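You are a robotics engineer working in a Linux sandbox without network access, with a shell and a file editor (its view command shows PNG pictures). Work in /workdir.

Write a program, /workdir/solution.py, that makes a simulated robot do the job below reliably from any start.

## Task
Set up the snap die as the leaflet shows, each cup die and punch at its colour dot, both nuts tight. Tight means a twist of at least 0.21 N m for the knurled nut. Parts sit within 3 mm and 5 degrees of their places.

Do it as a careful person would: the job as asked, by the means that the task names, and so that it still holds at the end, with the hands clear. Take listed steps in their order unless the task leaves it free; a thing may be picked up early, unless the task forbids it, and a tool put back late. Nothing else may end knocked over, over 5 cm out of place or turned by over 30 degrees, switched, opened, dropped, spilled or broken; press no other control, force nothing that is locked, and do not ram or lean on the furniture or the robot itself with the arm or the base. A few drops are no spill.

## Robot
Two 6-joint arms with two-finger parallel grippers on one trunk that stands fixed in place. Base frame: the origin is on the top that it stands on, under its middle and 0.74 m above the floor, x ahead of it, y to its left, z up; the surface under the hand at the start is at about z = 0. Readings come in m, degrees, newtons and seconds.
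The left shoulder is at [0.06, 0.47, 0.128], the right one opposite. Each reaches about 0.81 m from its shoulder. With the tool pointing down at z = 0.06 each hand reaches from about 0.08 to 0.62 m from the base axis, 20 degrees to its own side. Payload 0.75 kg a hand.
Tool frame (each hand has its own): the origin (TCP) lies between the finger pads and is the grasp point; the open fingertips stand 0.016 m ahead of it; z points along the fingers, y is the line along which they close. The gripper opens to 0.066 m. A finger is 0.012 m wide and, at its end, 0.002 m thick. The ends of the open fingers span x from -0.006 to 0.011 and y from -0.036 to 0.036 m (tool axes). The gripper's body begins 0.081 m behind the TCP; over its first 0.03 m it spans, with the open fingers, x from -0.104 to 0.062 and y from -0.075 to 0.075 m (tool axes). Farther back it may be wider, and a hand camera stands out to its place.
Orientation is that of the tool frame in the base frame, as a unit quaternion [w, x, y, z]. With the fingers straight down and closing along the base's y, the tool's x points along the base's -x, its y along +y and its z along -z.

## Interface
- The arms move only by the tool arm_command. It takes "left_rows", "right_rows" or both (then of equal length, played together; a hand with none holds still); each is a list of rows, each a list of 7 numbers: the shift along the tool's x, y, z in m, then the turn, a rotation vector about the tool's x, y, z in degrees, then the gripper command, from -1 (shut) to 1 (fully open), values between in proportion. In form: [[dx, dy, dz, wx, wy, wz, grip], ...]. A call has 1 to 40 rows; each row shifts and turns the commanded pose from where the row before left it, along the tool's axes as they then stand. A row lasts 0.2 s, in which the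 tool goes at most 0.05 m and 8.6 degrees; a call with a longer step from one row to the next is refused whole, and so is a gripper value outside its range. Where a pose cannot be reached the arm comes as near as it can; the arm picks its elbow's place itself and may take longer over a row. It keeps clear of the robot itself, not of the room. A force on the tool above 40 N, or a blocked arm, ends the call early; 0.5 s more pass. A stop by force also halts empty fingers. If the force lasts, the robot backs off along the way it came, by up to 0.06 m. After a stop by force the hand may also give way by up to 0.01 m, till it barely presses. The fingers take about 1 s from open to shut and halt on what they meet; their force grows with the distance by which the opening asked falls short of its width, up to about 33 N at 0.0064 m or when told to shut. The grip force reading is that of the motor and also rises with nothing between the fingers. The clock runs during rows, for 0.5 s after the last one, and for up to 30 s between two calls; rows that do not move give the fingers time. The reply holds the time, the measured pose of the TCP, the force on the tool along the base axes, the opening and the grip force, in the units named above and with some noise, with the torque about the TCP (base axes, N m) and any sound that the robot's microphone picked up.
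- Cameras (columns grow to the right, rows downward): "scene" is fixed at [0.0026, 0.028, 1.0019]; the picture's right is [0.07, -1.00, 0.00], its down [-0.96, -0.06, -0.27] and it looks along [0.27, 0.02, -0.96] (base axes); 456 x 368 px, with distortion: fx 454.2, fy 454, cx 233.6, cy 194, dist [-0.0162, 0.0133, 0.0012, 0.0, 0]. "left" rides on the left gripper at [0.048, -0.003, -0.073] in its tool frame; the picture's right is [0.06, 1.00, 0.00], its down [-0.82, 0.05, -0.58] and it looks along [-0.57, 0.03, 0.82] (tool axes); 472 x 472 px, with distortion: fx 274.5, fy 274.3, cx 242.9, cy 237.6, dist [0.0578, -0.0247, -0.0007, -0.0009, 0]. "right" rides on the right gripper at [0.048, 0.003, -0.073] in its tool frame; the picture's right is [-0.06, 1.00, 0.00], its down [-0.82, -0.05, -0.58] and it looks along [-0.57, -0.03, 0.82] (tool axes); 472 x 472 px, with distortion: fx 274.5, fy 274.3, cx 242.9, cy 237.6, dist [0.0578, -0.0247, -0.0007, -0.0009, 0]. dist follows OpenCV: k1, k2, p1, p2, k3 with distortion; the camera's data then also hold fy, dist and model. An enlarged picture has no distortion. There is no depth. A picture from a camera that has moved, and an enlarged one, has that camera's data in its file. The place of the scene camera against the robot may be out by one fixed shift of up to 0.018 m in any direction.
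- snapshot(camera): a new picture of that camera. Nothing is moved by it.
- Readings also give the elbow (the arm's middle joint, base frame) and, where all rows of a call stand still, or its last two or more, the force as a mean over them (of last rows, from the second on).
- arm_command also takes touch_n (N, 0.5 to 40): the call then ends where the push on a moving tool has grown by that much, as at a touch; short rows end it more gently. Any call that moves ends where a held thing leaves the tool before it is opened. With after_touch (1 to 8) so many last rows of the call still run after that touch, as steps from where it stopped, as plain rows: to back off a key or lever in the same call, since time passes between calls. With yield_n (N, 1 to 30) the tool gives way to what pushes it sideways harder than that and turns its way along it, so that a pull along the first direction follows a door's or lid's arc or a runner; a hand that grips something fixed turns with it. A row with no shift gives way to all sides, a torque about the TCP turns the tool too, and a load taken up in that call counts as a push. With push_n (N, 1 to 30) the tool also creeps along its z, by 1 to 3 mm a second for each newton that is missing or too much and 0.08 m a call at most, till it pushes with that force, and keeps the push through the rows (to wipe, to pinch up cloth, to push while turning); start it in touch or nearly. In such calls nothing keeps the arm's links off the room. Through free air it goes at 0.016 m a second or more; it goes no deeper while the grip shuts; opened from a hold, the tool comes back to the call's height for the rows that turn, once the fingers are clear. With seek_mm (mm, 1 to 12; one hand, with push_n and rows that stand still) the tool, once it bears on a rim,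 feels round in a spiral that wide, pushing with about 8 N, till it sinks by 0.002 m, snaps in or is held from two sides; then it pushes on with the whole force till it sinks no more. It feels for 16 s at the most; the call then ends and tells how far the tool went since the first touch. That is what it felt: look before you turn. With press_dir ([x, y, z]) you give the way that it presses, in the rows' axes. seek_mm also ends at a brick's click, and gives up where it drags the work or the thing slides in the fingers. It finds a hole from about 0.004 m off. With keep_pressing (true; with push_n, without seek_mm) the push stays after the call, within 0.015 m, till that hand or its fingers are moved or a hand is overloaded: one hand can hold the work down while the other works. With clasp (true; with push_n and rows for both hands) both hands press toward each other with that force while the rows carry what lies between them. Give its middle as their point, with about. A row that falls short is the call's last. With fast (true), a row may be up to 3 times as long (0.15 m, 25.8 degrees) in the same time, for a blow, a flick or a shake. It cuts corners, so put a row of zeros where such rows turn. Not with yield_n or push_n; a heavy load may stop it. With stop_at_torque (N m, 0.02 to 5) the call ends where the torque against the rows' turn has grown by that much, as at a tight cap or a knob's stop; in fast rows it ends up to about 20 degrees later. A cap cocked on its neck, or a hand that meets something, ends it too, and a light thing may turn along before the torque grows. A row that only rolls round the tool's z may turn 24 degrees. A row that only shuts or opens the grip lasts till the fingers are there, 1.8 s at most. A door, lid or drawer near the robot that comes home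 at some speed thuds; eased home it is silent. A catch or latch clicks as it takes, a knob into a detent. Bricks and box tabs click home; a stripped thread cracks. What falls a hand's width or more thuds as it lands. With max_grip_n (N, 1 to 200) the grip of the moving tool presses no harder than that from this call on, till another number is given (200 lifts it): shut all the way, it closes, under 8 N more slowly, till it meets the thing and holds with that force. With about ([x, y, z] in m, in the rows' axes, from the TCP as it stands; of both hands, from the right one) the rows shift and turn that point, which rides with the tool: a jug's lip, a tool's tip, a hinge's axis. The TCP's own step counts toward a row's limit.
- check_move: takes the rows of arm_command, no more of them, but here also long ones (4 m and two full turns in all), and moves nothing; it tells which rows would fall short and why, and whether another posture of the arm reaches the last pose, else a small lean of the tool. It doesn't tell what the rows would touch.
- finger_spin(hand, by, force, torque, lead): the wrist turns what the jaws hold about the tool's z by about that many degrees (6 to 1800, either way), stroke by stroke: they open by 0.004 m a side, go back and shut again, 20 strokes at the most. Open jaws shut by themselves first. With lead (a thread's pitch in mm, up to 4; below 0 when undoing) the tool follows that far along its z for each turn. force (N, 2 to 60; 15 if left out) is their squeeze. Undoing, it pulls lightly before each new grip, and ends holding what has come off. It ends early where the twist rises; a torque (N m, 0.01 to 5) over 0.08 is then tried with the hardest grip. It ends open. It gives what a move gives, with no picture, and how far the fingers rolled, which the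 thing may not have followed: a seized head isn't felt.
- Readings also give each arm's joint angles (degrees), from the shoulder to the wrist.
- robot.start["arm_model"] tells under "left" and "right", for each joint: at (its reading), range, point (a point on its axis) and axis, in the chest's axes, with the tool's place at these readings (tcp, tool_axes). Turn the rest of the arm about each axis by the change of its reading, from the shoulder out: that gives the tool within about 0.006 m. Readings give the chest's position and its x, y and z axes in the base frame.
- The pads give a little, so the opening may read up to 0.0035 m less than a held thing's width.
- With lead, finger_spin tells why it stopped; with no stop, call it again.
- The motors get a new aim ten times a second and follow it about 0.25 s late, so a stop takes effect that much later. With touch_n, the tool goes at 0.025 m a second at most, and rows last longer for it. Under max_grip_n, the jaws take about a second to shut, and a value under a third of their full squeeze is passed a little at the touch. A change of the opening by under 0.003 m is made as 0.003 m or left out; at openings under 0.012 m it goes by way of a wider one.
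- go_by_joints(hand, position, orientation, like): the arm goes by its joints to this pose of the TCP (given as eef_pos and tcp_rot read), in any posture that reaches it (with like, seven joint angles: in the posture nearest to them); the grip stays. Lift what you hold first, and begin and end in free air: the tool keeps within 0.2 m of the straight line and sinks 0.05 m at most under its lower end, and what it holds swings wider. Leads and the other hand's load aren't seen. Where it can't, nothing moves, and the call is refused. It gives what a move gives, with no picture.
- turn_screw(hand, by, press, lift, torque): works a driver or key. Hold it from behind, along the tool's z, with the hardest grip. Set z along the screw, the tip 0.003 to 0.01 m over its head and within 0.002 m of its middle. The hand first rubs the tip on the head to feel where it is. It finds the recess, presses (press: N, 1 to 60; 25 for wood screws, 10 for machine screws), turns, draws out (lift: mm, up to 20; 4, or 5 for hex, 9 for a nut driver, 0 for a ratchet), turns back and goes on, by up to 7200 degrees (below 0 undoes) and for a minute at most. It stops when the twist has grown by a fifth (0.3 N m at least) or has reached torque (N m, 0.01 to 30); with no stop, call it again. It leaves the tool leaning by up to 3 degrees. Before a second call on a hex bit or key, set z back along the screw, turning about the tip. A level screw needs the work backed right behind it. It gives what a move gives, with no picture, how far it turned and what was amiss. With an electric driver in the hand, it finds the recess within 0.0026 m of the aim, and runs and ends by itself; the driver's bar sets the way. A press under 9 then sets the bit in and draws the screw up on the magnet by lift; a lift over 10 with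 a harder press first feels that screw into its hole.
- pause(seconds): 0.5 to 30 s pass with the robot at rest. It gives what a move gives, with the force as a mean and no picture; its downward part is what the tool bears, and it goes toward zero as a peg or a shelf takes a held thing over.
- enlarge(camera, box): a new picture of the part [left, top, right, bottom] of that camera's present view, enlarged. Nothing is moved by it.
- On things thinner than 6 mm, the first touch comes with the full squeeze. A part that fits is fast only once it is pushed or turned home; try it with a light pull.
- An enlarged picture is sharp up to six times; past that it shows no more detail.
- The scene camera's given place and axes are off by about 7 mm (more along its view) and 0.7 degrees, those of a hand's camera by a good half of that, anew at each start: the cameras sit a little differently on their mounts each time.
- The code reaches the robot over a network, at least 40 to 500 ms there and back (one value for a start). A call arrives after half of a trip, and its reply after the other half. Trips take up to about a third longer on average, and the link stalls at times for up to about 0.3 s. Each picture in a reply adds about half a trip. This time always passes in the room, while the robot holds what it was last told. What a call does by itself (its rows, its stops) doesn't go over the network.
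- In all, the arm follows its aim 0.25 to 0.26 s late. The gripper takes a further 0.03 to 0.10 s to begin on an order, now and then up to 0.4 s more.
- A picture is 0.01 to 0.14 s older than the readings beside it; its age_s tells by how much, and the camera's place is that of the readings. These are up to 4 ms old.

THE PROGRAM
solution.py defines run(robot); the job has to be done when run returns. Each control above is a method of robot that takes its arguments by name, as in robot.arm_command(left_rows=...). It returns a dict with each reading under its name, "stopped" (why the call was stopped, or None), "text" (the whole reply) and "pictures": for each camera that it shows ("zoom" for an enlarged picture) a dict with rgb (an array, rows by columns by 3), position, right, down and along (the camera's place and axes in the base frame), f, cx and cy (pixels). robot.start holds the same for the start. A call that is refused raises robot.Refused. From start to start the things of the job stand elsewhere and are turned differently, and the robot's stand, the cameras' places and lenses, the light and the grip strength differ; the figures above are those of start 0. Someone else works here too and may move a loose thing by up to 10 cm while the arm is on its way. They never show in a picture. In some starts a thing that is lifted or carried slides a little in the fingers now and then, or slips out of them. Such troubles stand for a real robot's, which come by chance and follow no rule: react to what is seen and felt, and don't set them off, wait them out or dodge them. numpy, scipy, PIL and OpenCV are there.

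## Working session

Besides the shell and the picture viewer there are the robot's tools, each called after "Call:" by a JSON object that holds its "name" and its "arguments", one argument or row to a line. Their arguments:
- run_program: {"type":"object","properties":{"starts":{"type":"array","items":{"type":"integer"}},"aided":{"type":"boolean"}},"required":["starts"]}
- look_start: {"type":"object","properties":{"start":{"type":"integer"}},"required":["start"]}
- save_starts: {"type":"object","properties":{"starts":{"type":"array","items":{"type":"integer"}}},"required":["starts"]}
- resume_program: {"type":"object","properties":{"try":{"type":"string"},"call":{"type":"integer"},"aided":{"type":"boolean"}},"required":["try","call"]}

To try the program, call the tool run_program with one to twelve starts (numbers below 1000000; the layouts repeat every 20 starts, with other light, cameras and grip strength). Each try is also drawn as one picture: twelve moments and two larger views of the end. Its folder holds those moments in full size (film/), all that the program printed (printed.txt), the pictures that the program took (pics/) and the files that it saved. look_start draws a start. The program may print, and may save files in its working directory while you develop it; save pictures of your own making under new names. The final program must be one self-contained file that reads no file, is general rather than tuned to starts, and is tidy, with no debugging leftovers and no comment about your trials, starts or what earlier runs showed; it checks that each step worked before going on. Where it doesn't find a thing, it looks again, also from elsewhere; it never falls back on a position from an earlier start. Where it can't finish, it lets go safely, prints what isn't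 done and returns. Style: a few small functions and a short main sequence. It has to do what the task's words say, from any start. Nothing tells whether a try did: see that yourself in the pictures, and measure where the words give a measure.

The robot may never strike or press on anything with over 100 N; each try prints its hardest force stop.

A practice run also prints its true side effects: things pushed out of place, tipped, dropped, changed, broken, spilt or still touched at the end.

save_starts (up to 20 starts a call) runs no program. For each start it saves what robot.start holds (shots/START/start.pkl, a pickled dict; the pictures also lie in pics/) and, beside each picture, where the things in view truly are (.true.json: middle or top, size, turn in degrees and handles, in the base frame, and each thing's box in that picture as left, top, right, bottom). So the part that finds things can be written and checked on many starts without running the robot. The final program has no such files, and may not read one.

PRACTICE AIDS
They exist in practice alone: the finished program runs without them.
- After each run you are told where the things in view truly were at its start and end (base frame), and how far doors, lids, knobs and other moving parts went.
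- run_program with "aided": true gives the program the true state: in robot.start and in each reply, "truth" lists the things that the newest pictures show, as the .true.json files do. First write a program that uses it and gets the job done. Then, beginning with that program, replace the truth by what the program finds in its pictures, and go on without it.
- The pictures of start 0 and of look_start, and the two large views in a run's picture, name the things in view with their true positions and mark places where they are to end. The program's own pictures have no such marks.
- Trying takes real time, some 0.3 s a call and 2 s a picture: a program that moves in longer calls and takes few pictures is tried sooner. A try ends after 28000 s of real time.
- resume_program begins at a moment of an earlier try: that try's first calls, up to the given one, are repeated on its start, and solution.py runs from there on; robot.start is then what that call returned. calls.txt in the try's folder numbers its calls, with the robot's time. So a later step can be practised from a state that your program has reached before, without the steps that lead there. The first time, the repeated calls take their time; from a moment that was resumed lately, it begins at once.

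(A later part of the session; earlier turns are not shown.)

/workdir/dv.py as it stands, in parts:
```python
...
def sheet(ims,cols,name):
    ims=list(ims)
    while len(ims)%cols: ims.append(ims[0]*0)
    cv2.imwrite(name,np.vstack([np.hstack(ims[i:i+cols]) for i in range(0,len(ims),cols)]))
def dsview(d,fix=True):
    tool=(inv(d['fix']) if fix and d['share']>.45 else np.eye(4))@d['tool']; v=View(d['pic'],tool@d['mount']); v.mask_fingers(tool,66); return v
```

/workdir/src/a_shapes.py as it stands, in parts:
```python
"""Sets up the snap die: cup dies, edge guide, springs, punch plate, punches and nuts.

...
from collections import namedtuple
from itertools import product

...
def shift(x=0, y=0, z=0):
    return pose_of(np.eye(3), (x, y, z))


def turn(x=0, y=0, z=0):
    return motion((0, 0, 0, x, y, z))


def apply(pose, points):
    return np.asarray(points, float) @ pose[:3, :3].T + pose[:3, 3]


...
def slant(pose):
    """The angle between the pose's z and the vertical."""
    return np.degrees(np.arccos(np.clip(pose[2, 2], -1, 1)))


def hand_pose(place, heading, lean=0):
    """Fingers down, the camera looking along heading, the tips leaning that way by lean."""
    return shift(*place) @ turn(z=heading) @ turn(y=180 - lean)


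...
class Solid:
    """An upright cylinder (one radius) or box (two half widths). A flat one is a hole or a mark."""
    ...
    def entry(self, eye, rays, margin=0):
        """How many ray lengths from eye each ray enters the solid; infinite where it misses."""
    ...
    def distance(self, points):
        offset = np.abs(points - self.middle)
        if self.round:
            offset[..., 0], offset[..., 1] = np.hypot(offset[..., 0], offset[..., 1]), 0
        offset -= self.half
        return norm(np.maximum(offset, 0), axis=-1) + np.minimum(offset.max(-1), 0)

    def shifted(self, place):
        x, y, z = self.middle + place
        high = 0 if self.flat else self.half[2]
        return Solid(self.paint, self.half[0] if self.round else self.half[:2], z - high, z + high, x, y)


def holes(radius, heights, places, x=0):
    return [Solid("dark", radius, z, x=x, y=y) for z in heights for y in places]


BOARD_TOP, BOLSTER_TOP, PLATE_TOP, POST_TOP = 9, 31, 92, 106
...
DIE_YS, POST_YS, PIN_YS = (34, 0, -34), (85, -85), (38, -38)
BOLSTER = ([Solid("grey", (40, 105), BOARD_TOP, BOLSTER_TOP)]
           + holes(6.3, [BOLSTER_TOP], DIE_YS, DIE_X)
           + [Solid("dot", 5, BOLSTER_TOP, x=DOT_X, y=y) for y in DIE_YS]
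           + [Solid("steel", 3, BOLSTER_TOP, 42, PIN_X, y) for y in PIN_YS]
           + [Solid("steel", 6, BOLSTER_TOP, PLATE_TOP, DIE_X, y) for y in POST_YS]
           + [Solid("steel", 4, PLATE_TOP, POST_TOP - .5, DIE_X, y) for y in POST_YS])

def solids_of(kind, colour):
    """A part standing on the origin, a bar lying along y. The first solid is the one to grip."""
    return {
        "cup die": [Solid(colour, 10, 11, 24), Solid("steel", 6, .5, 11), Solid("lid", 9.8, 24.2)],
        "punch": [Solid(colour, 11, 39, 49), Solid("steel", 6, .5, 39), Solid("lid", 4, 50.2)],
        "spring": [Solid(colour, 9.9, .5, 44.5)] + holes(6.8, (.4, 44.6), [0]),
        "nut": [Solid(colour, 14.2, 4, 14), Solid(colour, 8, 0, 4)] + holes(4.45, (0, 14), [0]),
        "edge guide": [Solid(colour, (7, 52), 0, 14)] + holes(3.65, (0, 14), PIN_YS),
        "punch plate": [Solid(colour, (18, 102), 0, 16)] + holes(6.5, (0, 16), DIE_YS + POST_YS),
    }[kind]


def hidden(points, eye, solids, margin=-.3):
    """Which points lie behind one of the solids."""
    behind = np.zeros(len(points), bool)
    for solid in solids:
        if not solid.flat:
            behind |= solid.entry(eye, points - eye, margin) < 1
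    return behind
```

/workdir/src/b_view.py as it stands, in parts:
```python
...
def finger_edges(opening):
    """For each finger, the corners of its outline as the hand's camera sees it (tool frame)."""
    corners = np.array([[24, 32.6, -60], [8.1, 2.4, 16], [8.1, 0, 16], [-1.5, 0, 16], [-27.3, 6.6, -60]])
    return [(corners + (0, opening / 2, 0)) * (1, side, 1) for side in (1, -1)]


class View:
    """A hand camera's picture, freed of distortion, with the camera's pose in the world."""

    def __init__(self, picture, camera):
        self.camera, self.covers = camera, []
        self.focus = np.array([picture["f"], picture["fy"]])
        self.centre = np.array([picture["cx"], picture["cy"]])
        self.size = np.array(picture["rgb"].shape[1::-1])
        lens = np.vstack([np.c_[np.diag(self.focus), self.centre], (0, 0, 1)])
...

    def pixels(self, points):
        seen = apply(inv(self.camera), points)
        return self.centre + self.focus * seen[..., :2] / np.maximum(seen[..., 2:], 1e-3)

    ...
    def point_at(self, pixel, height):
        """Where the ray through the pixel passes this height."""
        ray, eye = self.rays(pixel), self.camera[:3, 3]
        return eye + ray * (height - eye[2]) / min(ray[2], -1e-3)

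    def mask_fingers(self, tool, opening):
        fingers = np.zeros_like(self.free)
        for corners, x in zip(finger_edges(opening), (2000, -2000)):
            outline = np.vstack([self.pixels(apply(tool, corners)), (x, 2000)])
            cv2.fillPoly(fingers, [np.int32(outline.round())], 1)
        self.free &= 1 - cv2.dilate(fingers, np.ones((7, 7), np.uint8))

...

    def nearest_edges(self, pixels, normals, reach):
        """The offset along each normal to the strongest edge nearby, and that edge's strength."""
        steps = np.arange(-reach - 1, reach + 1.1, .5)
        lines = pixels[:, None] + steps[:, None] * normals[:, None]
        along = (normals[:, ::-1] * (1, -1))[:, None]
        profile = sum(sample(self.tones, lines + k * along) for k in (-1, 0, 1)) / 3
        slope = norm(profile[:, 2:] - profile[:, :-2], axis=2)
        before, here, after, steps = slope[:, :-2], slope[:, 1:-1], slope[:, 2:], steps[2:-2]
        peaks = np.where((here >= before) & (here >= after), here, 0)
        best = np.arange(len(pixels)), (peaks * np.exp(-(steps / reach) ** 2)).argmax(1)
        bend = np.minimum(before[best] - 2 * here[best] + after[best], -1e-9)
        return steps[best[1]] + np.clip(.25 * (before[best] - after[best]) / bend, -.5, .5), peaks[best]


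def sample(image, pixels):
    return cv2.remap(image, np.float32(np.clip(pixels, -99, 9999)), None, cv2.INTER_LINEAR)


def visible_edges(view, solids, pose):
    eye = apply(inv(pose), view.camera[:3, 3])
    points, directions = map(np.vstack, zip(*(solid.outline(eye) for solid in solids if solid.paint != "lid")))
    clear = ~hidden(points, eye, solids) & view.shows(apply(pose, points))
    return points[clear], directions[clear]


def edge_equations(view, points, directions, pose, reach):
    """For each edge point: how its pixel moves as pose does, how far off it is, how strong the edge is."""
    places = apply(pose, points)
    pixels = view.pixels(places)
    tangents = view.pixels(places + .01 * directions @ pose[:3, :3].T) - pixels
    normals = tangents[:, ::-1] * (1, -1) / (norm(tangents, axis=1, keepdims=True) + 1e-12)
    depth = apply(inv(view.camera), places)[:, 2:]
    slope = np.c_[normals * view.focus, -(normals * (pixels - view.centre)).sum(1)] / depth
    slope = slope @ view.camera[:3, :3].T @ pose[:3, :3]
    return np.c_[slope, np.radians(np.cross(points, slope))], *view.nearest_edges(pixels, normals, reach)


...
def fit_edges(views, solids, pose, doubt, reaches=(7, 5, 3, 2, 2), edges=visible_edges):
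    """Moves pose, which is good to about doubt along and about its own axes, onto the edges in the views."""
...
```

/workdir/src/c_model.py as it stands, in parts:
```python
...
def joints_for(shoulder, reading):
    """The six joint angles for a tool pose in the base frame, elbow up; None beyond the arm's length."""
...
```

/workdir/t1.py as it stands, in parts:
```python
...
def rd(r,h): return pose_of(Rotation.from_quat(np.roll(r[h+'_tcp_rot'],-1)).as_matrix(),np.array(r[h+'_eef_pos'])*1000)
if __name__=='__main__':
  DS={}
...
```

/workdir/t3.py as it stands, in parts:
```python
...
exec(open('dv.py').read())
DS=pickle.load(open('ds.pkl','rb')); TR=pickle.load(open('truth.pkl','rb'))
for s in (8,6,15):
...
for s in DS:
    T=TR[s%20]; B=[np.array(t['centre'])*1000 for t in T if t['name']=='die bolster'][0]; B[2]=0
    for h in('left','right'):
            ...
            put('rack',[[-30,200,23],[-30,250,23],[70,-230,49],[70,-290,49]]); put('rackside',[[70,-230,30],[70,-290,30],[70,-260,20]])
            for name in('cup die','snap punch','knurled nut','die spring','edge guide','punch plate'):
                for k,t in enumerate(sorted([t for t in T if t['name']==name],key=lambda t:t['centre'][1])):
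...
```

```bash
cd /workdir; python - <<'E'
s=open('src/a_shapes.py').read()
s=s.replace('''        "punch plate": [Solid(colour, (18, 102), 0, 16)] + holes(6.5, (0, 16), DIE_YS + POST_YS),
    }[kind]
''','''        "punch plate": [Solid("steel", (18, 102), 0, 16), Solid(colour, (18, 102), 16)]
        + holes(6.5, (0, 16.02), DIE_YS + POST_YS),
    }[kind]
''')
s=s.replace('''def solids_of(kind''','''BOARD = Solid("wood", (160, 390), 0, BOARD_TOP, x=30)
HOLDERS = ([Solid("wood", (15, 71), BOARD_TOP, 23, -30, 225), Solid("wood", (15, 75), BOARD_TOP, 49, 70, -260)]
           + [Solid("wood", (25, 4), BOARD_TOP, 17, 120, y) for y in (60, -60)]
           + [Solid("wood", 5, BOARD_TOP, 19, 70, y) for y in (220, 300)])
SURROUNDINGS = [([Solid("leaflet", (100, 285), 0, 300, x=100)], shift(197) @ turn(y=28)),
                ([Solid("basket", (170, 130), 0, 100, 45, -538)], np.eye(4))]


def solids_of(kind''')
s=s.replace('''    def shifted(self, place):''','''    def corners(self):
        return self.middle + self.half * np.array(list(product((1, -1), repeat=3)))

    def shifted(self, place):''')
s=s.replace('''def hidden(points, eye, solids, margin=-.3):
    """Which points lie behind one of the solids."""
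    behind = np.zeros(len(points), bool)
    for solid in solids:
        if not solid.flat:
            behind |= solid.entry(eye, points - eye, margin) < 1
    return behind
''','''def lowest_point(solids, pose):
    up = pose[2, :3]
    return pose[2, 3] + min(solid.middle @ up - solid.half[2] * abs(up[2]) - (
        solid.half[0] * norm(up[:2]) if solid.round else solid.half[:2] @ abs(up[:2])) for solid in solids)


def floor_under(place):
    return BOARD_TOP if BOARD.distance(np.r_[place[:2], 5.]) < 0 else 0


class Part:
    """A loose part of the kit; its pose is None until it has been seen."""

    def __init__(self, kind, colour):
        self.kind, self.colour, self.pose = kind, colour, None
        self.solids = solids_of(kind, colour)
        self.body = self.solids[0]
        self.name = f"{colour} {kind}" if kind in ("cup die", "punch") else kind

    def middle(self, pose=None):
        return apply(self.pose if pose is None else pose, self.body.middle)

    def attitudes(self):
        """The ways in which it can come to rest."""
        if not self.body.round:
            return [turn(z=yaw) for yaw in range(0, 180, 5)]
        lying = {"cup die": [90], "punch": [83], "spring": [90], "nut": [35]}[self.kind]
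        standing = [0] if self.kind == "spring" else [0, 180]
        return ([turn(y=tilt) for tilt in standing]
                + [turn(z=yaw) @ turn(y=tilt) for tilt in lying for yaw in range(0, 360, 20)])
''')
open('src/a_shapes.py','w').write(s)
s=open('src/b_view.py').read()
a=s.index('class View:'); b=s.index('    def pixels')
s=s[:a]+'''def ramp(values, zero, one):
    return np.clip((values - zero) / (one - zero), 0, 1)


class View:
    """A hand camera's picture, freed of distortion, with the camera's pose in the world."""

    HUES = {"red": (2, 17, .42), "yellow": (49, 14, .56), "green": (125, 34, .28), "blue": (222, 25, .28)}

    def __init__(self, picture, camera, white=1):
        self.camera, self.white, self.paints = camera, np.float32(white), {}
        self.focus = np.array([picture["f"], picture["fy"]])
        self.centre = np.array([picture["cx"], picture["cy"]])
        self.size = np.array(picture["rgb"].shape[1::-1])
        lens = np.vstack([np.c_[np.diag(self.focus), self.centre], (0, 0, 1)])
        source, _ = cv2.initUndistortRectifyMap(lens, np.array(picture["dist"], float), None, lens,
                                                tuple(self.size), cv2.CV_32FC2)
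        rgb = cv2.remap(np.float32(picture["rgb"]), source, None, cv2.INTER_CUBIC, None, cv2.BORDER_REPLICATE)
        self.rgb = cv2.GaussianBlur(np.clip(rgb, 0, 255), (0, 0), .8)
        self.tones = np.log(self.rgb + 25)
        self.free_depth = np.float32(((source > 2) & (source < self.size - 3)).all(2)) * 2000

    def paint(self, colour):
        """How much each pixel has that colour, from 0 to 1."""
        if colour not in self.paints:
            hue, saturation, value = cv2.split(cv2.cvtColor(self.rgb / self.white, cv2.COLOR_RGB2HSV))
            if colour == "white":
                greenish = ramp(abs(hue - 105), 45, 30)
                self.paints[colour] = ramp(saturation + .06 * greenish, .16, .09) * ramp(value, 70, 120)
            else:
                middle, spread, least = self.HUES[colour]
                self.paints[colour] = (ramp(abs((hue - middle + 180) % 360 - 180), spread + 3, spread - 3)
                                       * ramp(saturation, least - .06, least + .06) * ramp(value, 10, 25))
        return self.paints[colour]

    def depths(self, points):
        return (points - self.camera[:3, 3]) @ self.camera[:3, 2]

'''+s[b:]
a=s.index('    def mask_fingers'); b=s.index('    def nearest_edges')
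s=s[:a]+'''    def cast(self, solids, pose, pixels, margin=0):
        """The depth at which each solid shows at each of the pixels."""
        eye, rays = apply(inv(pose), self.camera[:3, 3]), self.rays(pixels.reshape(-1, 2)) @ pose[:3, :3]
        return np.array([solid.entry(eye, rays, margin) for solid in solids]).reshape(-1, *pixels.shape[:2])

    def mask_fingers(self, tool, opening):
        fingers = np.zeros(self.free_depth.shape, np.uint8)
        for corners, x in zip(finger_edges(opening), (2000, -2000)):
            outline = np.vstack([self.pixels(apply(tool, corners)), (x, 2000)])
            cv2.fillPoly(fingers, [np.int32(outline.round())], 1)
        self.free_depth[cv2.dilate(fingers, np.ones((7, 7), np.uint8)) > 0] = 0

    def cover(self, solids, pose, margin=1, nearer=0):
        """Notes that these solids hide what lies behind them."""
        for solid in solids:
            corners = self.pixels(apply(pose, solid.corners()))
            low, high = (np.int32(np.clip(end, 0, self.size)) for end in (corners.min(0) - 9, corners.max(0) + 9))
            if (high > low).all() and not solid.flat:
                window = self.free_depth[low[1]:high[1], low[0]:high[0]]
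                np.minimum(window, self.cast([solid], pose, pixel_grid(low, high, 1), margin)[0] - nearer, out=window)

    def shows(self, points):
        """Which points are in the picture and behind neither a finger nor a known thing."""
        depths = self.depths(points)
        return (depths > 10) & (depths - 4 < sample(self.free_depth, self.pixels(points)[None], cv2.INTER_NEAREST)[0])

'''+s[b:]
s=s.replace('''def sample(image, pixels):
    return cv2.remap(image, np.float32(np.clip(pixels, -99, 9999)), None, cv2.INTER_LINEAR)
''','''def sample(image, pixels, method=cv2.INTER_LINEAR):
    return cv2.remap(image, np.float32(np.clip(pixels, -99, 9999)), None, method)


def pixel_grid(low, high, step):
    return np.dstack(np.meshgrid(np.arange(low[0], high[0], step), np.arange(low[1], high[1], step)))
''')
s=s.replace('''    points, directions = map(np.vstack, zip(*(solid.outline(eye) for solid in solids if solid.paint != "lid")))
    clear = ~hidden(points, eye, solids) & view.shows(apply(pose, points))
''','''    outlines = [solid.outline(eye) for solid in solids if solid.paint not in ("lid", "white")]
    points, directions = map(np.vstack, zip(*outlines))
    clear = view.shows(apply(pose, points))
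    for solid in solids:
        if not solid.flat:
            clear &= solid.entry(eye, points - eye, -.2) > 1
''')
s=s.replace("depth = apply(inv(view.camera), places)[:, 2:]\n    slope = np.c_[normals * view.focus, -(normals * (pixels - view.centre)).sum(1)] / depth","slope = np.c_[normals * view.focus, -(normals * (pixels - view.centre)).sum(1)] / view.depths(places)[:, None]")
open('src/b_view.py','w').write(s)
E
cat > src/d_find.py <<'E'
# ---------------------------------------------------------------- finding parts

WORK_AREA = np.array([(-270, -425), (205, 450)])
Match = namedtuple("Match", "overlap shown pose")
Sighting = namedtuple("Sighting", "score pose")


def match_paint(view, part, pose, slack):
    """Slides the part, level and by up to slack, to where its colour best covers the picture's."""
    middle = part.middle(pose)
    depth = view.depths(middle)
    if depth < 30 or abs(view.pixels(middle) - view.size / 2).max() > view.size[0] * .7:
        return Match(0, 0, pose)
    scale = view.focus[0] / depth
    corners = np.clip(view.pixels(apply(pose, part.body.corners())), -150, view.size + 150)
    low, high = corners.min(0) - 4 * scale, corners.max(0) + 4 * scale
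    step = max(1, np.sqrt(np.prod(high - low)) / (36 if part.body.round else 60))
    pixels, spare = pixel_grid(low, high, step), int(slack * scale / step + .5)
    depths = view.cast(part.solids, pose, pixels)
    hit = np.isfinite(depths).any(0)
    painted = np.float32(np.array([solid.paint == part.colour for solid in part.solids])[depths.argmin(0)] & hit)
    around = cv2.dilate(painted, np.ones((3, 3)), iterations=int(3 * scale / step + 1))
    pixels = low + step * pixel_grid((-spare, -spare), np.add(painted.shape[::-1], spare), 1)
    level = (middle[2] + 8 - view.camera[2, 3]) / np.minimum(view.rays(pixels)[..., 2], -1e-3)
    valid = np.float32(sample(view.free_depth, pixels, cv2.INTER_NEAREST) > np.minimum(level, depth + 100) - 10)
    seen = sample(view.paint(part.colour), pixels) * valid
    both, shown, near = (cv2.matchTemplate(a, b, cv2.TM_CCORR) for a, b in
                         ((seen, painted), (valid, painted), (seen, around)))
    area = painted.sum() + 1
    overlap = both / (.8 * shown + .2 * area + near - both)
    best = np.unravel_index(overlap.argmax(), overlap.shape)
    place = view.point_at(view.pixels(middle) + step * (np.array(best[::-1]) - spare), middle[2])
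    return Match(float(overlap[best]), float(shown[best] / area), shift(*place - middle) @ pose)


def patches(view, colour):
    """The middle pixel of each patch of that colour that could be a part."""
    _, _, boxes, pixels = cv2.connectedComponentsWithStats(np.uint8((view.paint(colour) > .5) & (view.free_depth > 0)))
    for box, pixel in zip(boxes[1:], pixels[1:]):
        place = view.point_at(pixel, 25)
        area = box[cv2.CC_STAT_AREA] * (view.depths(place) / view.focus[0]) ** 2
        if (area > (600 if colour == "white" else 40) and norm(place - view.camera[:3, 3]) < 420
                and (abs(place[:2] - WORK_AREA.mean(0)) < np.ptp(WORK_AREA, axis=0) / 2 + 30).all()):
            yield pixel


def resting_at(view, part, attitude, pixel):
    """The pose in which the part, turned like this, rests with its middle on the pixel's ray."""
    height = part.middle(attitude)[2] - lowest_point(part.solids, attitude)
    place = view.point_at(pixel, height + floor_under(view.point_at(pixel, height + BOARD_TOP / 2)))
    return shift(*place - part.middle(attitude)) @ attitude


def refine(views, part, pose, doubt=(4, 4, 2.5, 6, 6, 6), reaches=(6, 4, 3, 2, 2)):
    """Fits the part's edges, turning it about the middle of its body."""
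    centre = shift(*part.body.middle)
    solids = [solid.shifted(-part.body.middle) for solid in part.solids]
    fit = fit_edges(views, solids, pose @ centre, doubt, reaches)
    return fit._replace(pose=fit.pose @ inv(centre))


def rate(views, part, pose):
    """How well the views that show this place bear out that the part is there, from 0 to 1."""
    matches = [match_paint(view, part, pose, 3) for view in views]
    weights = [match.shown * ramp(norm(part.middle(pose) - view.camera[:3, 3]), 520, 150) ** 2
               for match, view in zip(matches, views)]
    return np.dot(weights, [match.overlap for match in matches]) / (sum(weights) + .1)


def sightings(view, views, part, pixels):
    """The poses of the part that best explain each of these patches of colour."""
    for pixel in pixels:
        slack = 8 if part.body.round else .6 * part.body.half[1]
        matches = [match_paint(view, part, resting_at(view, part, attitude, pixel), slack)
                   for attitude in part.attitudes()]
        for match in matches[:1] + sorted(matches[1:], key=lambda match: -match.overlap)[:2]:
            pose = match_paint(view, part, match.pose, 5).pose
            if match.overlap > .3 and (np.clip(part.middle(pose)[:2], *WORK_AREA) == part.middle(pose)[:2]).all():
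                fit = refine([view], part, pose)
                yield Sighting(rate(views, part, fit.pose) * (.6 + .6 * fit.share), fit.pose)


E
cat > t4.py <<'E'
from t1 import *
exec(open('src/d_find.py').read()); exec(open('dv.py').read())
DS=pickle.load(open('ds.pkl','rb')); TR=pickle.load(open('truth.pkl','rb'))
NM={'cup die':'cup die','punch':'snap punch','nut':'knurled nut','spring':'die spring','edge guide':'edge guide','punch plate':'punch plate'}
def views_of(s):
    V=[dsview(d) for d in DS[s]]
    for W in(V[:8],V[8:]):
        P=np.array([[x,y,31] for x in(10,15,35) for y in(-60,-20,0,20,60)],float)
        G=np.array([np.median(sample(v.rgb,v.pixels(P)[None])[0][v.shows(P)],0) for v in W[:4]]); g=np.median(G/G.mean(1,keepdims=True),0)
        for v in W:
            v.white=np.float32(g)
            for so,p in SURROUNDINGS+[(BOLSTER+HOLDERS,np.eye(4))]: v.cover(so,p)
    return V
def true_of(s,kind):
    T=TR[s%20]; B=[np.array(t['centre'])*1000 for t in T if t['name']=='die bolster'][0]; B[2]=0
    return [(np.array(t['centre'])*1000-B,t['tilt'],t['yaw']) for t in T if t['name']==NM[kind]]
if __name__=='__main__':
  for s in map(int,sys.argv[1:]):
    V=views_of(s); t0=time.time()
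    for k,c in [(k,c) for k in('cup die','punch') for c in('red','yellow','green')]+[('nut','yellow'),('spring','blue'),('edge guide','yellow'),('punch plate','white')]:
        p=Part(k,c); S=sorted([x for v in V for x in sightings(v,V,p,patches(v,c))],key=lambda x:-x.score); o=[]
        for x in S:
            if all(norm(p.middle(x.pose)-p.middle(y.pose))>25 for y in o): o.append(x)
        print(s,p.name,len(S),*['%.2f t%d e%.0f'%(x.score,slant(x.pose),min(norm((p.middle(x.pose)-t[0])[:2]) for t in true_of(s,k))) for x in o[:4]],'%.0fs'%(time.time()-t0),sep=' | ')
E
sed -i 's/^DS=.*//' /dev/null; export OMP_NUM_THREADS=1; python t4.py 8 11
```

```text
8 | red cup die | 23 | 0.55 t2 e3 | 0.39 t91 e569 | 0.20 t88 e188 | 1s
8 | yellow cup die | 81 | 0.66 t76 e176 | 0.63 t89 e142 | 0.59 t173 e2 | 0.46 t90 e473 | 5s
8 | green cup die | 30 | 0.35 t1 e589 | 0.23 t0 e530 | 0.21 t89 e244 | 0.16 t88 e527 | 6s
8 | red punch | 11 | 0.84 t0 e4 | 0.40 t86 e26 | 0.20 t175 e419 | 0.16 t82 e179 | 7s
8 | yellow punch | 78 | 0.75 t1 e0 | 0.52 t84 e265 | 0.52 t76 e234 | 0.49 t77 e53 | 11s
8 | green punch | 22 | 0.77 t0 e2 | 0.38 t6 e172 | 0.27 t76 e162 | 0.18 t179 e32 | 12s
8 | nut | 68 | 0.75 t6 e2 | 0.60 t44 e191 | 0.41 t29 e166 | 0.41 t1 e137 | 15s
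8 | spring | 12 | 0.79 t1 e2 | 0.67 t0 e3 | 16s
8 | edge guide | 55 | 0.81 t2 e2 | 0.59 t1 e26 | 0.18 t8 e340 | 0.16 t4 e332 | 27s
8 | punch plate | 43 | 0.68 t7 e140 | 0.43 t0 e152 | 0.33 t3 e128 | 0.23 t0 e179 | 43s
11 | red cup die | 27 | 0.43 t4 e506 | 0.33 t1 e1 | 0.20 t85 e109 | 1s
11 | yellow cup die | 75 | 0.63 t3 e1 | 0.45 t9 e429 | 0.40 t82 e349 | 0.32 t93 e297 | 4s
11 | green cup die | 31 | 0.51 t4 e3 | 0.32 t2 e559 | 0.20 t176 e458 | 0.20 t88 e180 | 6s
11 | red punch | 12 | 0.42 t3 e2 | 0.34 t81 e15 | 0.17 t83 e172 | 0.16 t175 e393 | 6s
11 | yellow punch | 68 | 0.81 t2 e0 | 0.63 t7 e185 | 0.59 t8 e80 | 0.45 t177 e73 | 9s
11 | green punch | 20 | 0.75 t4 e4 | 0.28 t87 e110 | 0.25 t10 e129 | 0.21 t173 e35 | 10s
11 | nut | 59 | 0.80 t30 e1 | 0.67 t3 e3 | 0.26 t38 e73 | 0.25 t3 e161 | 13s
11 | spring | 12 | 0.69 t1 e1 | 0.64 t0 e2 | 14s
11 | edge guide | 26 | 0.33 t4 e0 | 0.19 t3 e26 | 0.15 t4 e76 | 0.12 t1 e155 | 23s
11 | punch plate | 63 | 0.79 t0 e1 | 0.75 t1 e190 | 0.47 t1 e166 | 0.45 t1 e35 | 43ssed: couldn't edit /dev/null: not a regular file
```

```bash
cd /workdir; cat > t5.py <<'E'
from t4 import *
ims=[]
for s,i in((8,3),(8,11),(8,12),(8,15),(11,3),(11,4),(11,7),(11,12),(11,13),(11,15)):
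    v=views_of(s)[i]; im=np.uint8(v.rgb[...,::-1]); m=np.dstack([v.paint('white'),np.maximum(v.paint('yellow'),v.paint('green')),np.maximum(v.paint('yellow'),v.paint('red'))])*255
    m[v.free_depth<1000]=m[v.free_depth<1000]*.4+40
    ims.append(cv2.resize(np.hstack([np.uint8(m),im])[::-1,::-1],None,fx=.63,fy=.63,interpolation=cv2.INTER_AREA))
sheet(ims,3,'v/a.png')
E
python t5.py
```

```text
(no output)
```

View /workdir/v/a.png

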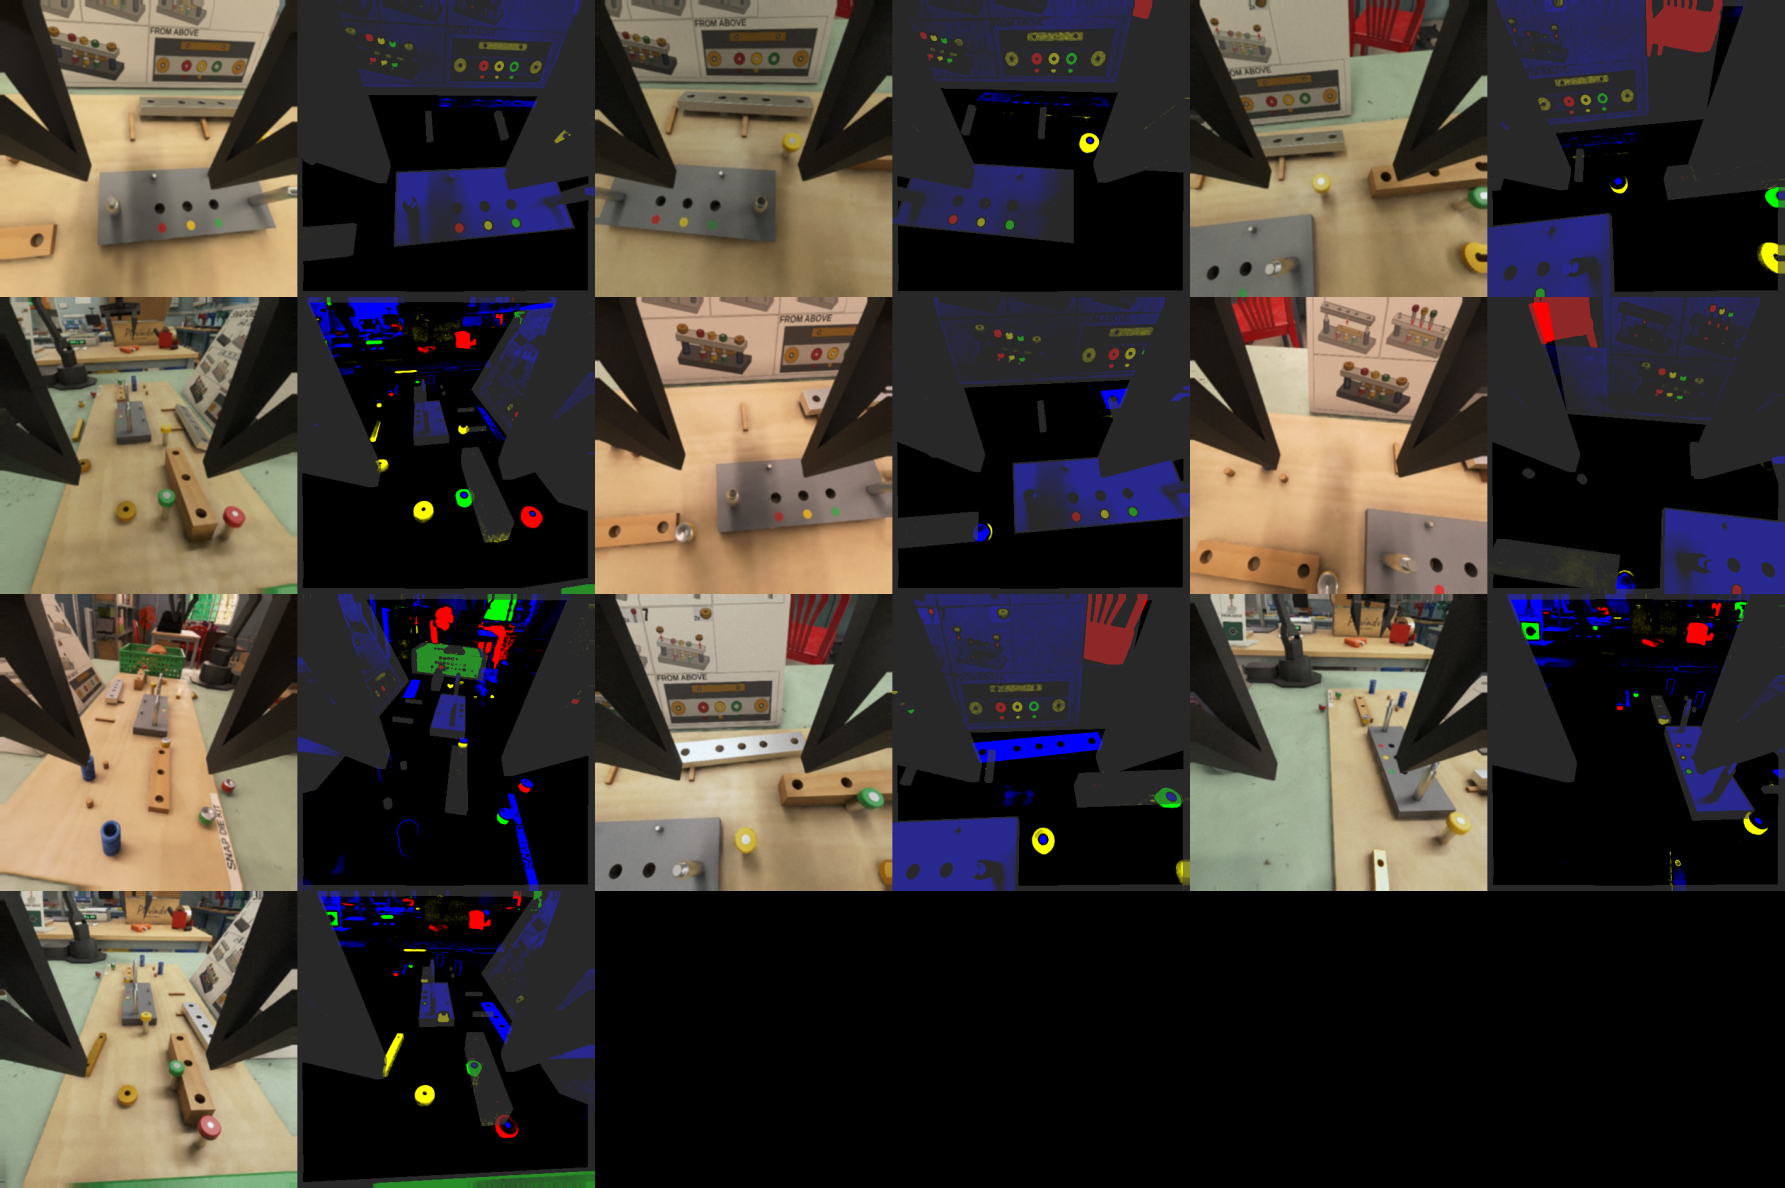

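```bash
cd /workdir; cat > t6.py <<'E'
from t4 import *
d=DS[0][0]; v=dsview(d); M=d['mount']; M[:3,3]=(48,0,-73); v.camera=M; v.free_depth[:]=2000; v.free_depth[:8]=0;v.free_depth[-8:]=0;v.free_depth[:,:8]=0;v.free_depth[:,-8:]=0; v.mask_fingers(np.eye(4),66)
v.free_depth=cv2.erode(v.free_depth,np.ones((25,25)))
for sg in(1,-1):
    G=np.array([(x,y*sg,25) for x in range(-240,200,15) for y in range(-60,430,15)],float)
    W=np.where((G[:,0]<-200)&(abs(G[:,1])>200)|(abs(G[:,1])>400),.3,1)
    def cov(T):
        v.camera=T@M; e=v.camera[:3,3]; D=norm(G-e,axis=1); ang=np.degrees(np.arccos((e[2]-25)/D))
        blocked=np.zeros(len(G),bool)
        for s in [BOLSTER[0],HOLDERS[1]]: blocked|=s.entry(e,G-e)<.97
        return v.shows(G)*ramp(D,430,280)*(.5+.5*ramp(ang,8,22))*ramp(ang,65,50)*~blocked
    def feas(T):
        for yb in(-45,55):
            q=joints_for(np.array([60,470*sg,128.]),shift(315,yb)@T)
            if q is None or (q<np.add(JOINT_LOW,(0,0,18,30,10,15))).any() or (q>np.subtract(JOINT_HIGH,(0,8,10,30,8,15))).any(): return False
        return True
    C=[(x,y*sg,z,h,l) for x in range(-180,100,40) for y in range(60,400,40) for z in(170,210) for h in range(-180,180,20) for l in(-15,0,15)]
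    C=[c for c in C if feas(hand_pose(c[:3],*c[3:]))]; A=np.array([cov(hand_pose(c[:3],*c[3:])) for c in C])
    base=sum(cov(hand_pose((x,y*sg,z),h*sg,l)) for x,y,z,h,l in((-45,130,200,-55,0),(50,90,160,-130,0),(-10,70,150,-80,10),(10,70,150,-10,-10)))
    U=lambda c:((1-np.exp(-1.2*c))*W).sum(-1)/W.sum()
    for n in(5,):
        S=[]
        for it in range(n*5):
            if len(S)==n: S.pop(0)
            S.append(int(U(base+A[S].sum(0)+A).argmax()))
        c=base+A[S].sum(0); print(sg,n,[C[i] for i in S],U(c),np.mean(c[W==1]<.6),np.mean(c[W==1]<1.2))
E
python t6.py
```

```text
1 5 [(-100, 300, 170, 20, -15), (-60, 260, 170, 0, -15), (-140, 220, 170, -100, -15), (60, 300, 170, -60, -15), (-140, 100, 210, 0, -15)] 0.8920918492085926 0.014590347923681257 0.11672278338945005
-1 5 [(60, -300, 170, -180, -15), (-100, -300, 170, 0, -15), (-140, -140, 210, 0, -15), (20, -340, 170, 20, -15), (-140, -60, 170, 0, -15)] 0.8727679423556883 0.025813692480359147 0.1526374859708193
```

```bash
cd /workdir; python - <<'E'
s=open('src/a_shapes.py').read()
s=s.replace('''[Solid("steel", (18, 102), 0, 16), Solid(colour, (18, 102), 16)]
        + holes(6.5, (0, 16.02), DIE_YS + POST_YS),''','''[Solid("steel", (18, 102), 0, 16)] + holes(6.5, (0, 16), DIE_YS + POST_YS),''')
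a=s.index('    def attitudes'); 
s=s[:a]+'''    def attitudes(self):
        """The ways in which a round part can come to rest."""
        lying = {"cup die": 90, "punch": 83, "spring": 90, "nut": 35}[self.kind]
        standing = [0] if self.kind == "spring" else [0, 180]
        return [turn(y=tilt) for tilt in standing] + [turn(z=yaw) @ turn(y=lying) for yaw in range(0, 360, 20)]

    def tilted(self, pose, x=0, y=0):
        return pose @ shift(*self.body.middle) @ turn(x, y) @ shift(*-self.body.middle)


'''
open('src/a_shapes.py','w').write(s)
s=open('src/b_view.py').read()
s=s.replace('''            if colour == "white":
                greenish = ramp(abs(hue - 105), 45, 30)
                self.paints[colour] = ramp(saturation + .06 * greenish, .16, .09) * ramp(value, 70, 120)
''','''            if colour == "lid":
                self.paints[colour] = ramp(saturation + .06 * ramp(abs(hue - 105), 45, 30), .2, .1)
            elif colour == "dark":
                around = cv2.morphologyEx(value, cv2.MORPH_CLOSE, np.ones((41, 41)))
                self.paints[colour] = ramp(value / (around + 1), .75, .55)
''')
s=s.replace('not in ("lid", "white")','!= "lid"')
open('src/b_view.py','w').write(s)
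E
cat > src/d_find.py <<'E'
# ---------------------------------------------------------------- finding parts

WORK_AREA = np.array([(-270, -425), (205, 450)])
Match = namedtuple("Match", "overlap shown pose")
Sighting = namedtuple("Sighting", "score pose")


def match_paint(view, part, pose, slack):
    """Slides the part, level and by up to slack, to where its colours best cover the picture's."""
    middle = part.middle(pose)
    depth = view.depths(middle)
    if depth < 30 or abs(view.pixels(middle) - view.size / 2).max() > view.size[0] * .7:
        return Match(0, 0, pose)
    scale = view.focus[0] / depth
    corners = np.clip(view.pixels(apply(pose, part.body.corners())), -150, view.size + 150)
    low, high = corners.min(0) - 4 * scale, corners.max(0) + 4 * scale
    step = max(1, np.sqrt(np.prod(high - low)) / (36 if part.body.round else 70))
    depths, spare = view.cast(part.solids, pose, pixel_grid(low, high, step)), int(slack * scale / step + .5)
    paints = np.where(np.isfinite(depths).any(0), np.array([s.paint for s in part.solids])[depths.argmin(0)], "")
    painted, lid = np.float32(paints == part.colour), np.float32(paints == "lid") * .6
    around = cv2.dilate(painted, np.ones((3, 3)), iterations=int(2.5 * scale / step + 1))
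    pixels = low + step * pixel_grid((-spare, -spare), np.add(painted.shape[::-1], spare), 1)
    level = (middle[2] + part.body.half[2] - view.camera[2, 3]) / np.minimum(view.rays(pixels)[..., 2], -1e-3)
    valid = np.float32(sample(view.free_depth, pixels, cv2.INTER_NEAREST) > np.minimum(level, depth + 100) - 3)
    seen, steel = (sample(view.paint(paint), pixels) * valid for paint in (part.colour, "lid"))
    both, lids, shown, near = (cv2.matchTemplate(a, b, cv2.TM_CCORR) for a, b in
                               ((seen, painted), (steel, lid), (valid, painted + lid), (seen, around)))
    area = painted.sum() + lid.sum() + 1
    overlap = (both + np.minimum(lids, 4 * both)) / (.8 * shown + .2 * area + near - both)
    best = np.unravel_index(overlap.argmax(), overlap.shape)
    place = view.point_at(view.pixels(middle) + step * (np.array(best[::-1]) - spare), middle[2])
    return Match(float(overlap[best]), float(shown[best] / area), shift(*place - middle) @ pose)


def patches(view, colour, around, radius):
    """The middle pixel of each patch of that colour within radius that could belong to a part."""
    _, _, boxes, pixels = cv2.connectedComponentsWithStats(np.uint8((view.paint(colour) > .5) & (view.free_depth > 0)))
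    for box, pixel in zip(boxes[1:], pixels[1:]):
        place = view.point_at(pixel, 25)
        area = box[cv2.CC_STAT_AREA] * (view.depths(place) / view.focus[0]) ** 2
        if (30 < area < (220 if colour == "dark" else 4000) and norm(place - view.camera[:3, 3]) < 420
                and norm(place[:2] - around[:2]) < radius and view.shows(view.point_at(pixel, 60)[None])[0]
                and (abs(place[:2] - WORK_AREA.mean(0)) < np.ptp(WORK_AREA, axis=0) / 2 + 30).all()):
            yield pixel


def resting_at(view, part, attitude, pixel):
    """The pose in which the part, turned like this, rests with its middle on the pixel's ray."""
    height = part.middle(attitude)[2] - lowest_point(part.solids, attitude)
    place = view.point_at(pixel, height + floor_under(view.point_at(pixel, height + BOARD_TOP / 2)))
    return shift(*place - part.middle(attitude)) @ attitude


def rough_poses(view, part, pixels):
    """The poses of the part that best explain these patches of colour."""
    if part.kind == "punch plate":
        for a, b in combinations([view.point_at(pixel, 30) for pixel in pixels], 2):
            if abs(norm(a - b) - 34) < 5:
                lying = turn(z=np.degrees(np.arctan2(*(a - b)[1::-1])) - 90) @ shift(z=-16)
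                yield from (match_paint(view, part, shift(*hole) @ lying, 3) for hole in (a, b))
        return
    attitudes = part.attitudes() if part.body.round else [turn(z=yaw) for yaw in range(0, 180, 6)]
    for pixel in pixels:
        matches = [match_paint(view, part, resting_at(view, part, attitude, pixel), 8 if part.body.round else 32)
                   for attitude in attitudes]
        best = sorted(matches, key=lambda match: -match.overlap)
        for match in matches[:1] + [match for match in best if match is not matches[0]][:2] if part.body.round else best[:1]:
            yield match_paint(view, part, match.pose, 5)


def refine(views, part, pose, doubt=(4, 4, 2.5, 6, 6, 6), reaches=(6, 4, 3, 2, 2)):
    """Fits the part's edges, turning it about the middle of its body."""
    centre = shift(*part.body.middle)
    solids = [solid.shifted(-part.body.middle) for solid in part.solids]
    fit = fit_edges(views, solids, pose @ centre, doubt, reaches)
    return fit._replace(pose=fit.pose @ inv(centre))


def best_tilt(view, part, pose):
    """Fits the part; a bar may be propped up or lie on its side."""
    if part.body.round:
        return refine([view], part, pose)
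    tilts = [(0, 0), (0, 20), (0, -20)] + [(9, 0), (-9, 0), (0, 90)] * (part.kind == "edge guide")
    fits = [refine([view], part, part.tilted(pose, *tilt), (5, 5, 5, 5, 6, 5), (8, 6, 4, 3, 2, 2)) for tilt in tilts]
    return max(fits, key=lambda fit: fit.share)


def rate(views, part, pose):
    """How well the views that show this place bear out that the part is there, from 0 to 1."""
    matches = [match_paint(view, part, pose, 3) for view in views]
    weights = [match.shown * ramp(norm(part.middle(pose) - view.camera[:3, 3]), 520, 150) ** 2
               for match, view in zip(matches, views)]
    return np.dot(weights, [match.overlap for match in matches]) / (sum(weights) + .1)


def sightings(views, part, around=np.zeros(2), radius=600):
    """All the places within radius where the views show something like the part, the best first."""
    found = []
    for view in views:
        for match in rough_poses(view, part, list(patches(view, part.colour, around, radius))):
            place = part.middle(match.pose)[:2]
            if match.overlap > .3 and (np.clip(place, *WORK_AREA) == place).all():
                fit = best_tilt(view, part, match.pose)
                found.append(Sighting(rate(views, part, fit.pose) * (.5 + .8 * fit.share), fit.pose))
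    return sorted(found, key=lambda sighting: -sighting.score)


E
sed -i 's/from itertools import product/from itertools import combinations, product/' src/a_shapes.py
python - <<'E'
s=open('/workdir/t4.py').read()
a=s.index("if __name__")
s=s[:a]+'''if __name__=='__main__':
  for s in map(int,sys.argv[1:]):
    V=views_of(s); t0=time.time(); line=[]
    for k,c in [('punch plate','dark'),('edge guide','yellow'),('spring','blue'),('spring','blue')]+[('punch',c) for c in('red','yellow','green')]+[('nut','yellow')]*2+[('cup die',c) for c in('red','yellow','green')]:
        p=Part(k,c); S=sightings(V,p); err=lambda x:min((norm((p.middle(x.pose)-t[0])[:2]),t[1]) for t in true_of(s,k))
        if not S: line.append(k[-5:]+' NONE'); continue
        x=S[0]; bad=[y.score for y in S if err(y)[0]>25]; e,t=err(x); sl=slant(x.pose)
        line.append('%s %d/%d%s%s'%(k[-3:],x.score*100,100*max(bad+[0]),' E%.0f'%e if e>4 else '',' T%d:%d'%(sl,t) if abs(sl-t)>7 else ''))
        if x.score>.3:
            for v in V: v.cover(p.solids,x.pose,2,30)
    print(s,*line,'%.0fs'%(time.time()-t0),sep='|')
'''
open('/workdir/t4.py','w').write(s)
E
export OMP_NUM_THREADS=1; python t4.py 0 2 3 4 6 8 > o1 & python t4.py 9 11 14 15 18 21 > o2; wait; cat o1 o2
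```

```text
0|ate 79/44|ide 80/53 T79:10|ing 82/25|ing 74/17|nch 61/33|nch 54/52|nch 82/32|nut 79/10|nut 65/10|die 64/22|die 42/19|die 67/22|45s
2|ate 70/44|ide 92/14 T89:0|ing 86/10|ing 66/0|nch 79/24|nch 80/33|nch 80/25|nut 55/18|nut 18/18 E299 T32:0|die 43/22|die 73/19|die 70/22|40s
3|ate 66/45|ide 81/17 T117:0|ing 74/0|ing 55/0|nch 34/22|nch 60/43|nch 30/30 E145|nut 74/15|nut 27/15|die 71/22|die 75/23|die 61/22|38s
4|ate 79/46|ide 82/48 T78:0|ing 71/5|ing 66/0|nch 79/24|nch 79/44|nch 24/24 E534 T70:0|nut 77/7|nut 72/7|die 76/23|die 47/19|die 83/27|42s
6|ate 87/55|ide 88/62 T102:12|ing 80/0|ing 74/0|nch 80/26|nch 81/43|nch 49/36|nut 82/7|nut 55/7|die 65/21 E5|die 63/16|die 72/23 E4|44s
8|ate 67/48|ide 90/19|ing 83/0|ing 70/0|nch 86/42 E4|nch 80/43|nch 79/38|nut 78/21|nut 36/21|die 79/20|die 63/22|die 43/26|44s
9|ate 86/71|ide 86/16 T92:0|ing 77/6|ing 66/0|nch 87/25|nch 73/42|nch 33/29|nut 72/20|nut 36/20|die 74/22|die 52/19|die 67/25|44s
11|ate 73/47|ide 34/17|ing 74/0|ing 67/0|nch 44/24|nch 85/59|nch 79/25|nut 85/20 T30:38|nut 70/20|die 43/21|die 71/18|die 69/22|38s
14|ate 85/58|ide 80/53 T88:0|ing 75/12|ing 64/0|nch 87/25 E6|nch 76/51|nch 26/26 E78|nut 71/29|nut 70/29|die 80/24|die 80/20|die 67/22|42s
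15|ate 68/41|ide 87/23 T93:0|ing 67/7 T7:0|ing 63/0|nch 83/25|nch 45/41|nch 34/34 E139|nut 69/18|nut 45/18|die 67/21|die 48/16|die 51/22|42s
18|ate 82/52|ide 80/45 E6|ing 62/13|ing 60/0|nch 85/0|nch 92/49|nch 85/34|nut 79/17|nut 17/17 E348 T35:0|die 22/22 E161|die 77/33|die 21/21 E576|41s
21|ate 86/49|ide 79/16 T91:0|ing 79/0|ing 75/0|nch 76/23|nch 78/54|nch 38/24 E4|nut 77/19|nut 58/19|die 45/21|die 78/19|die 75/23|56s
```

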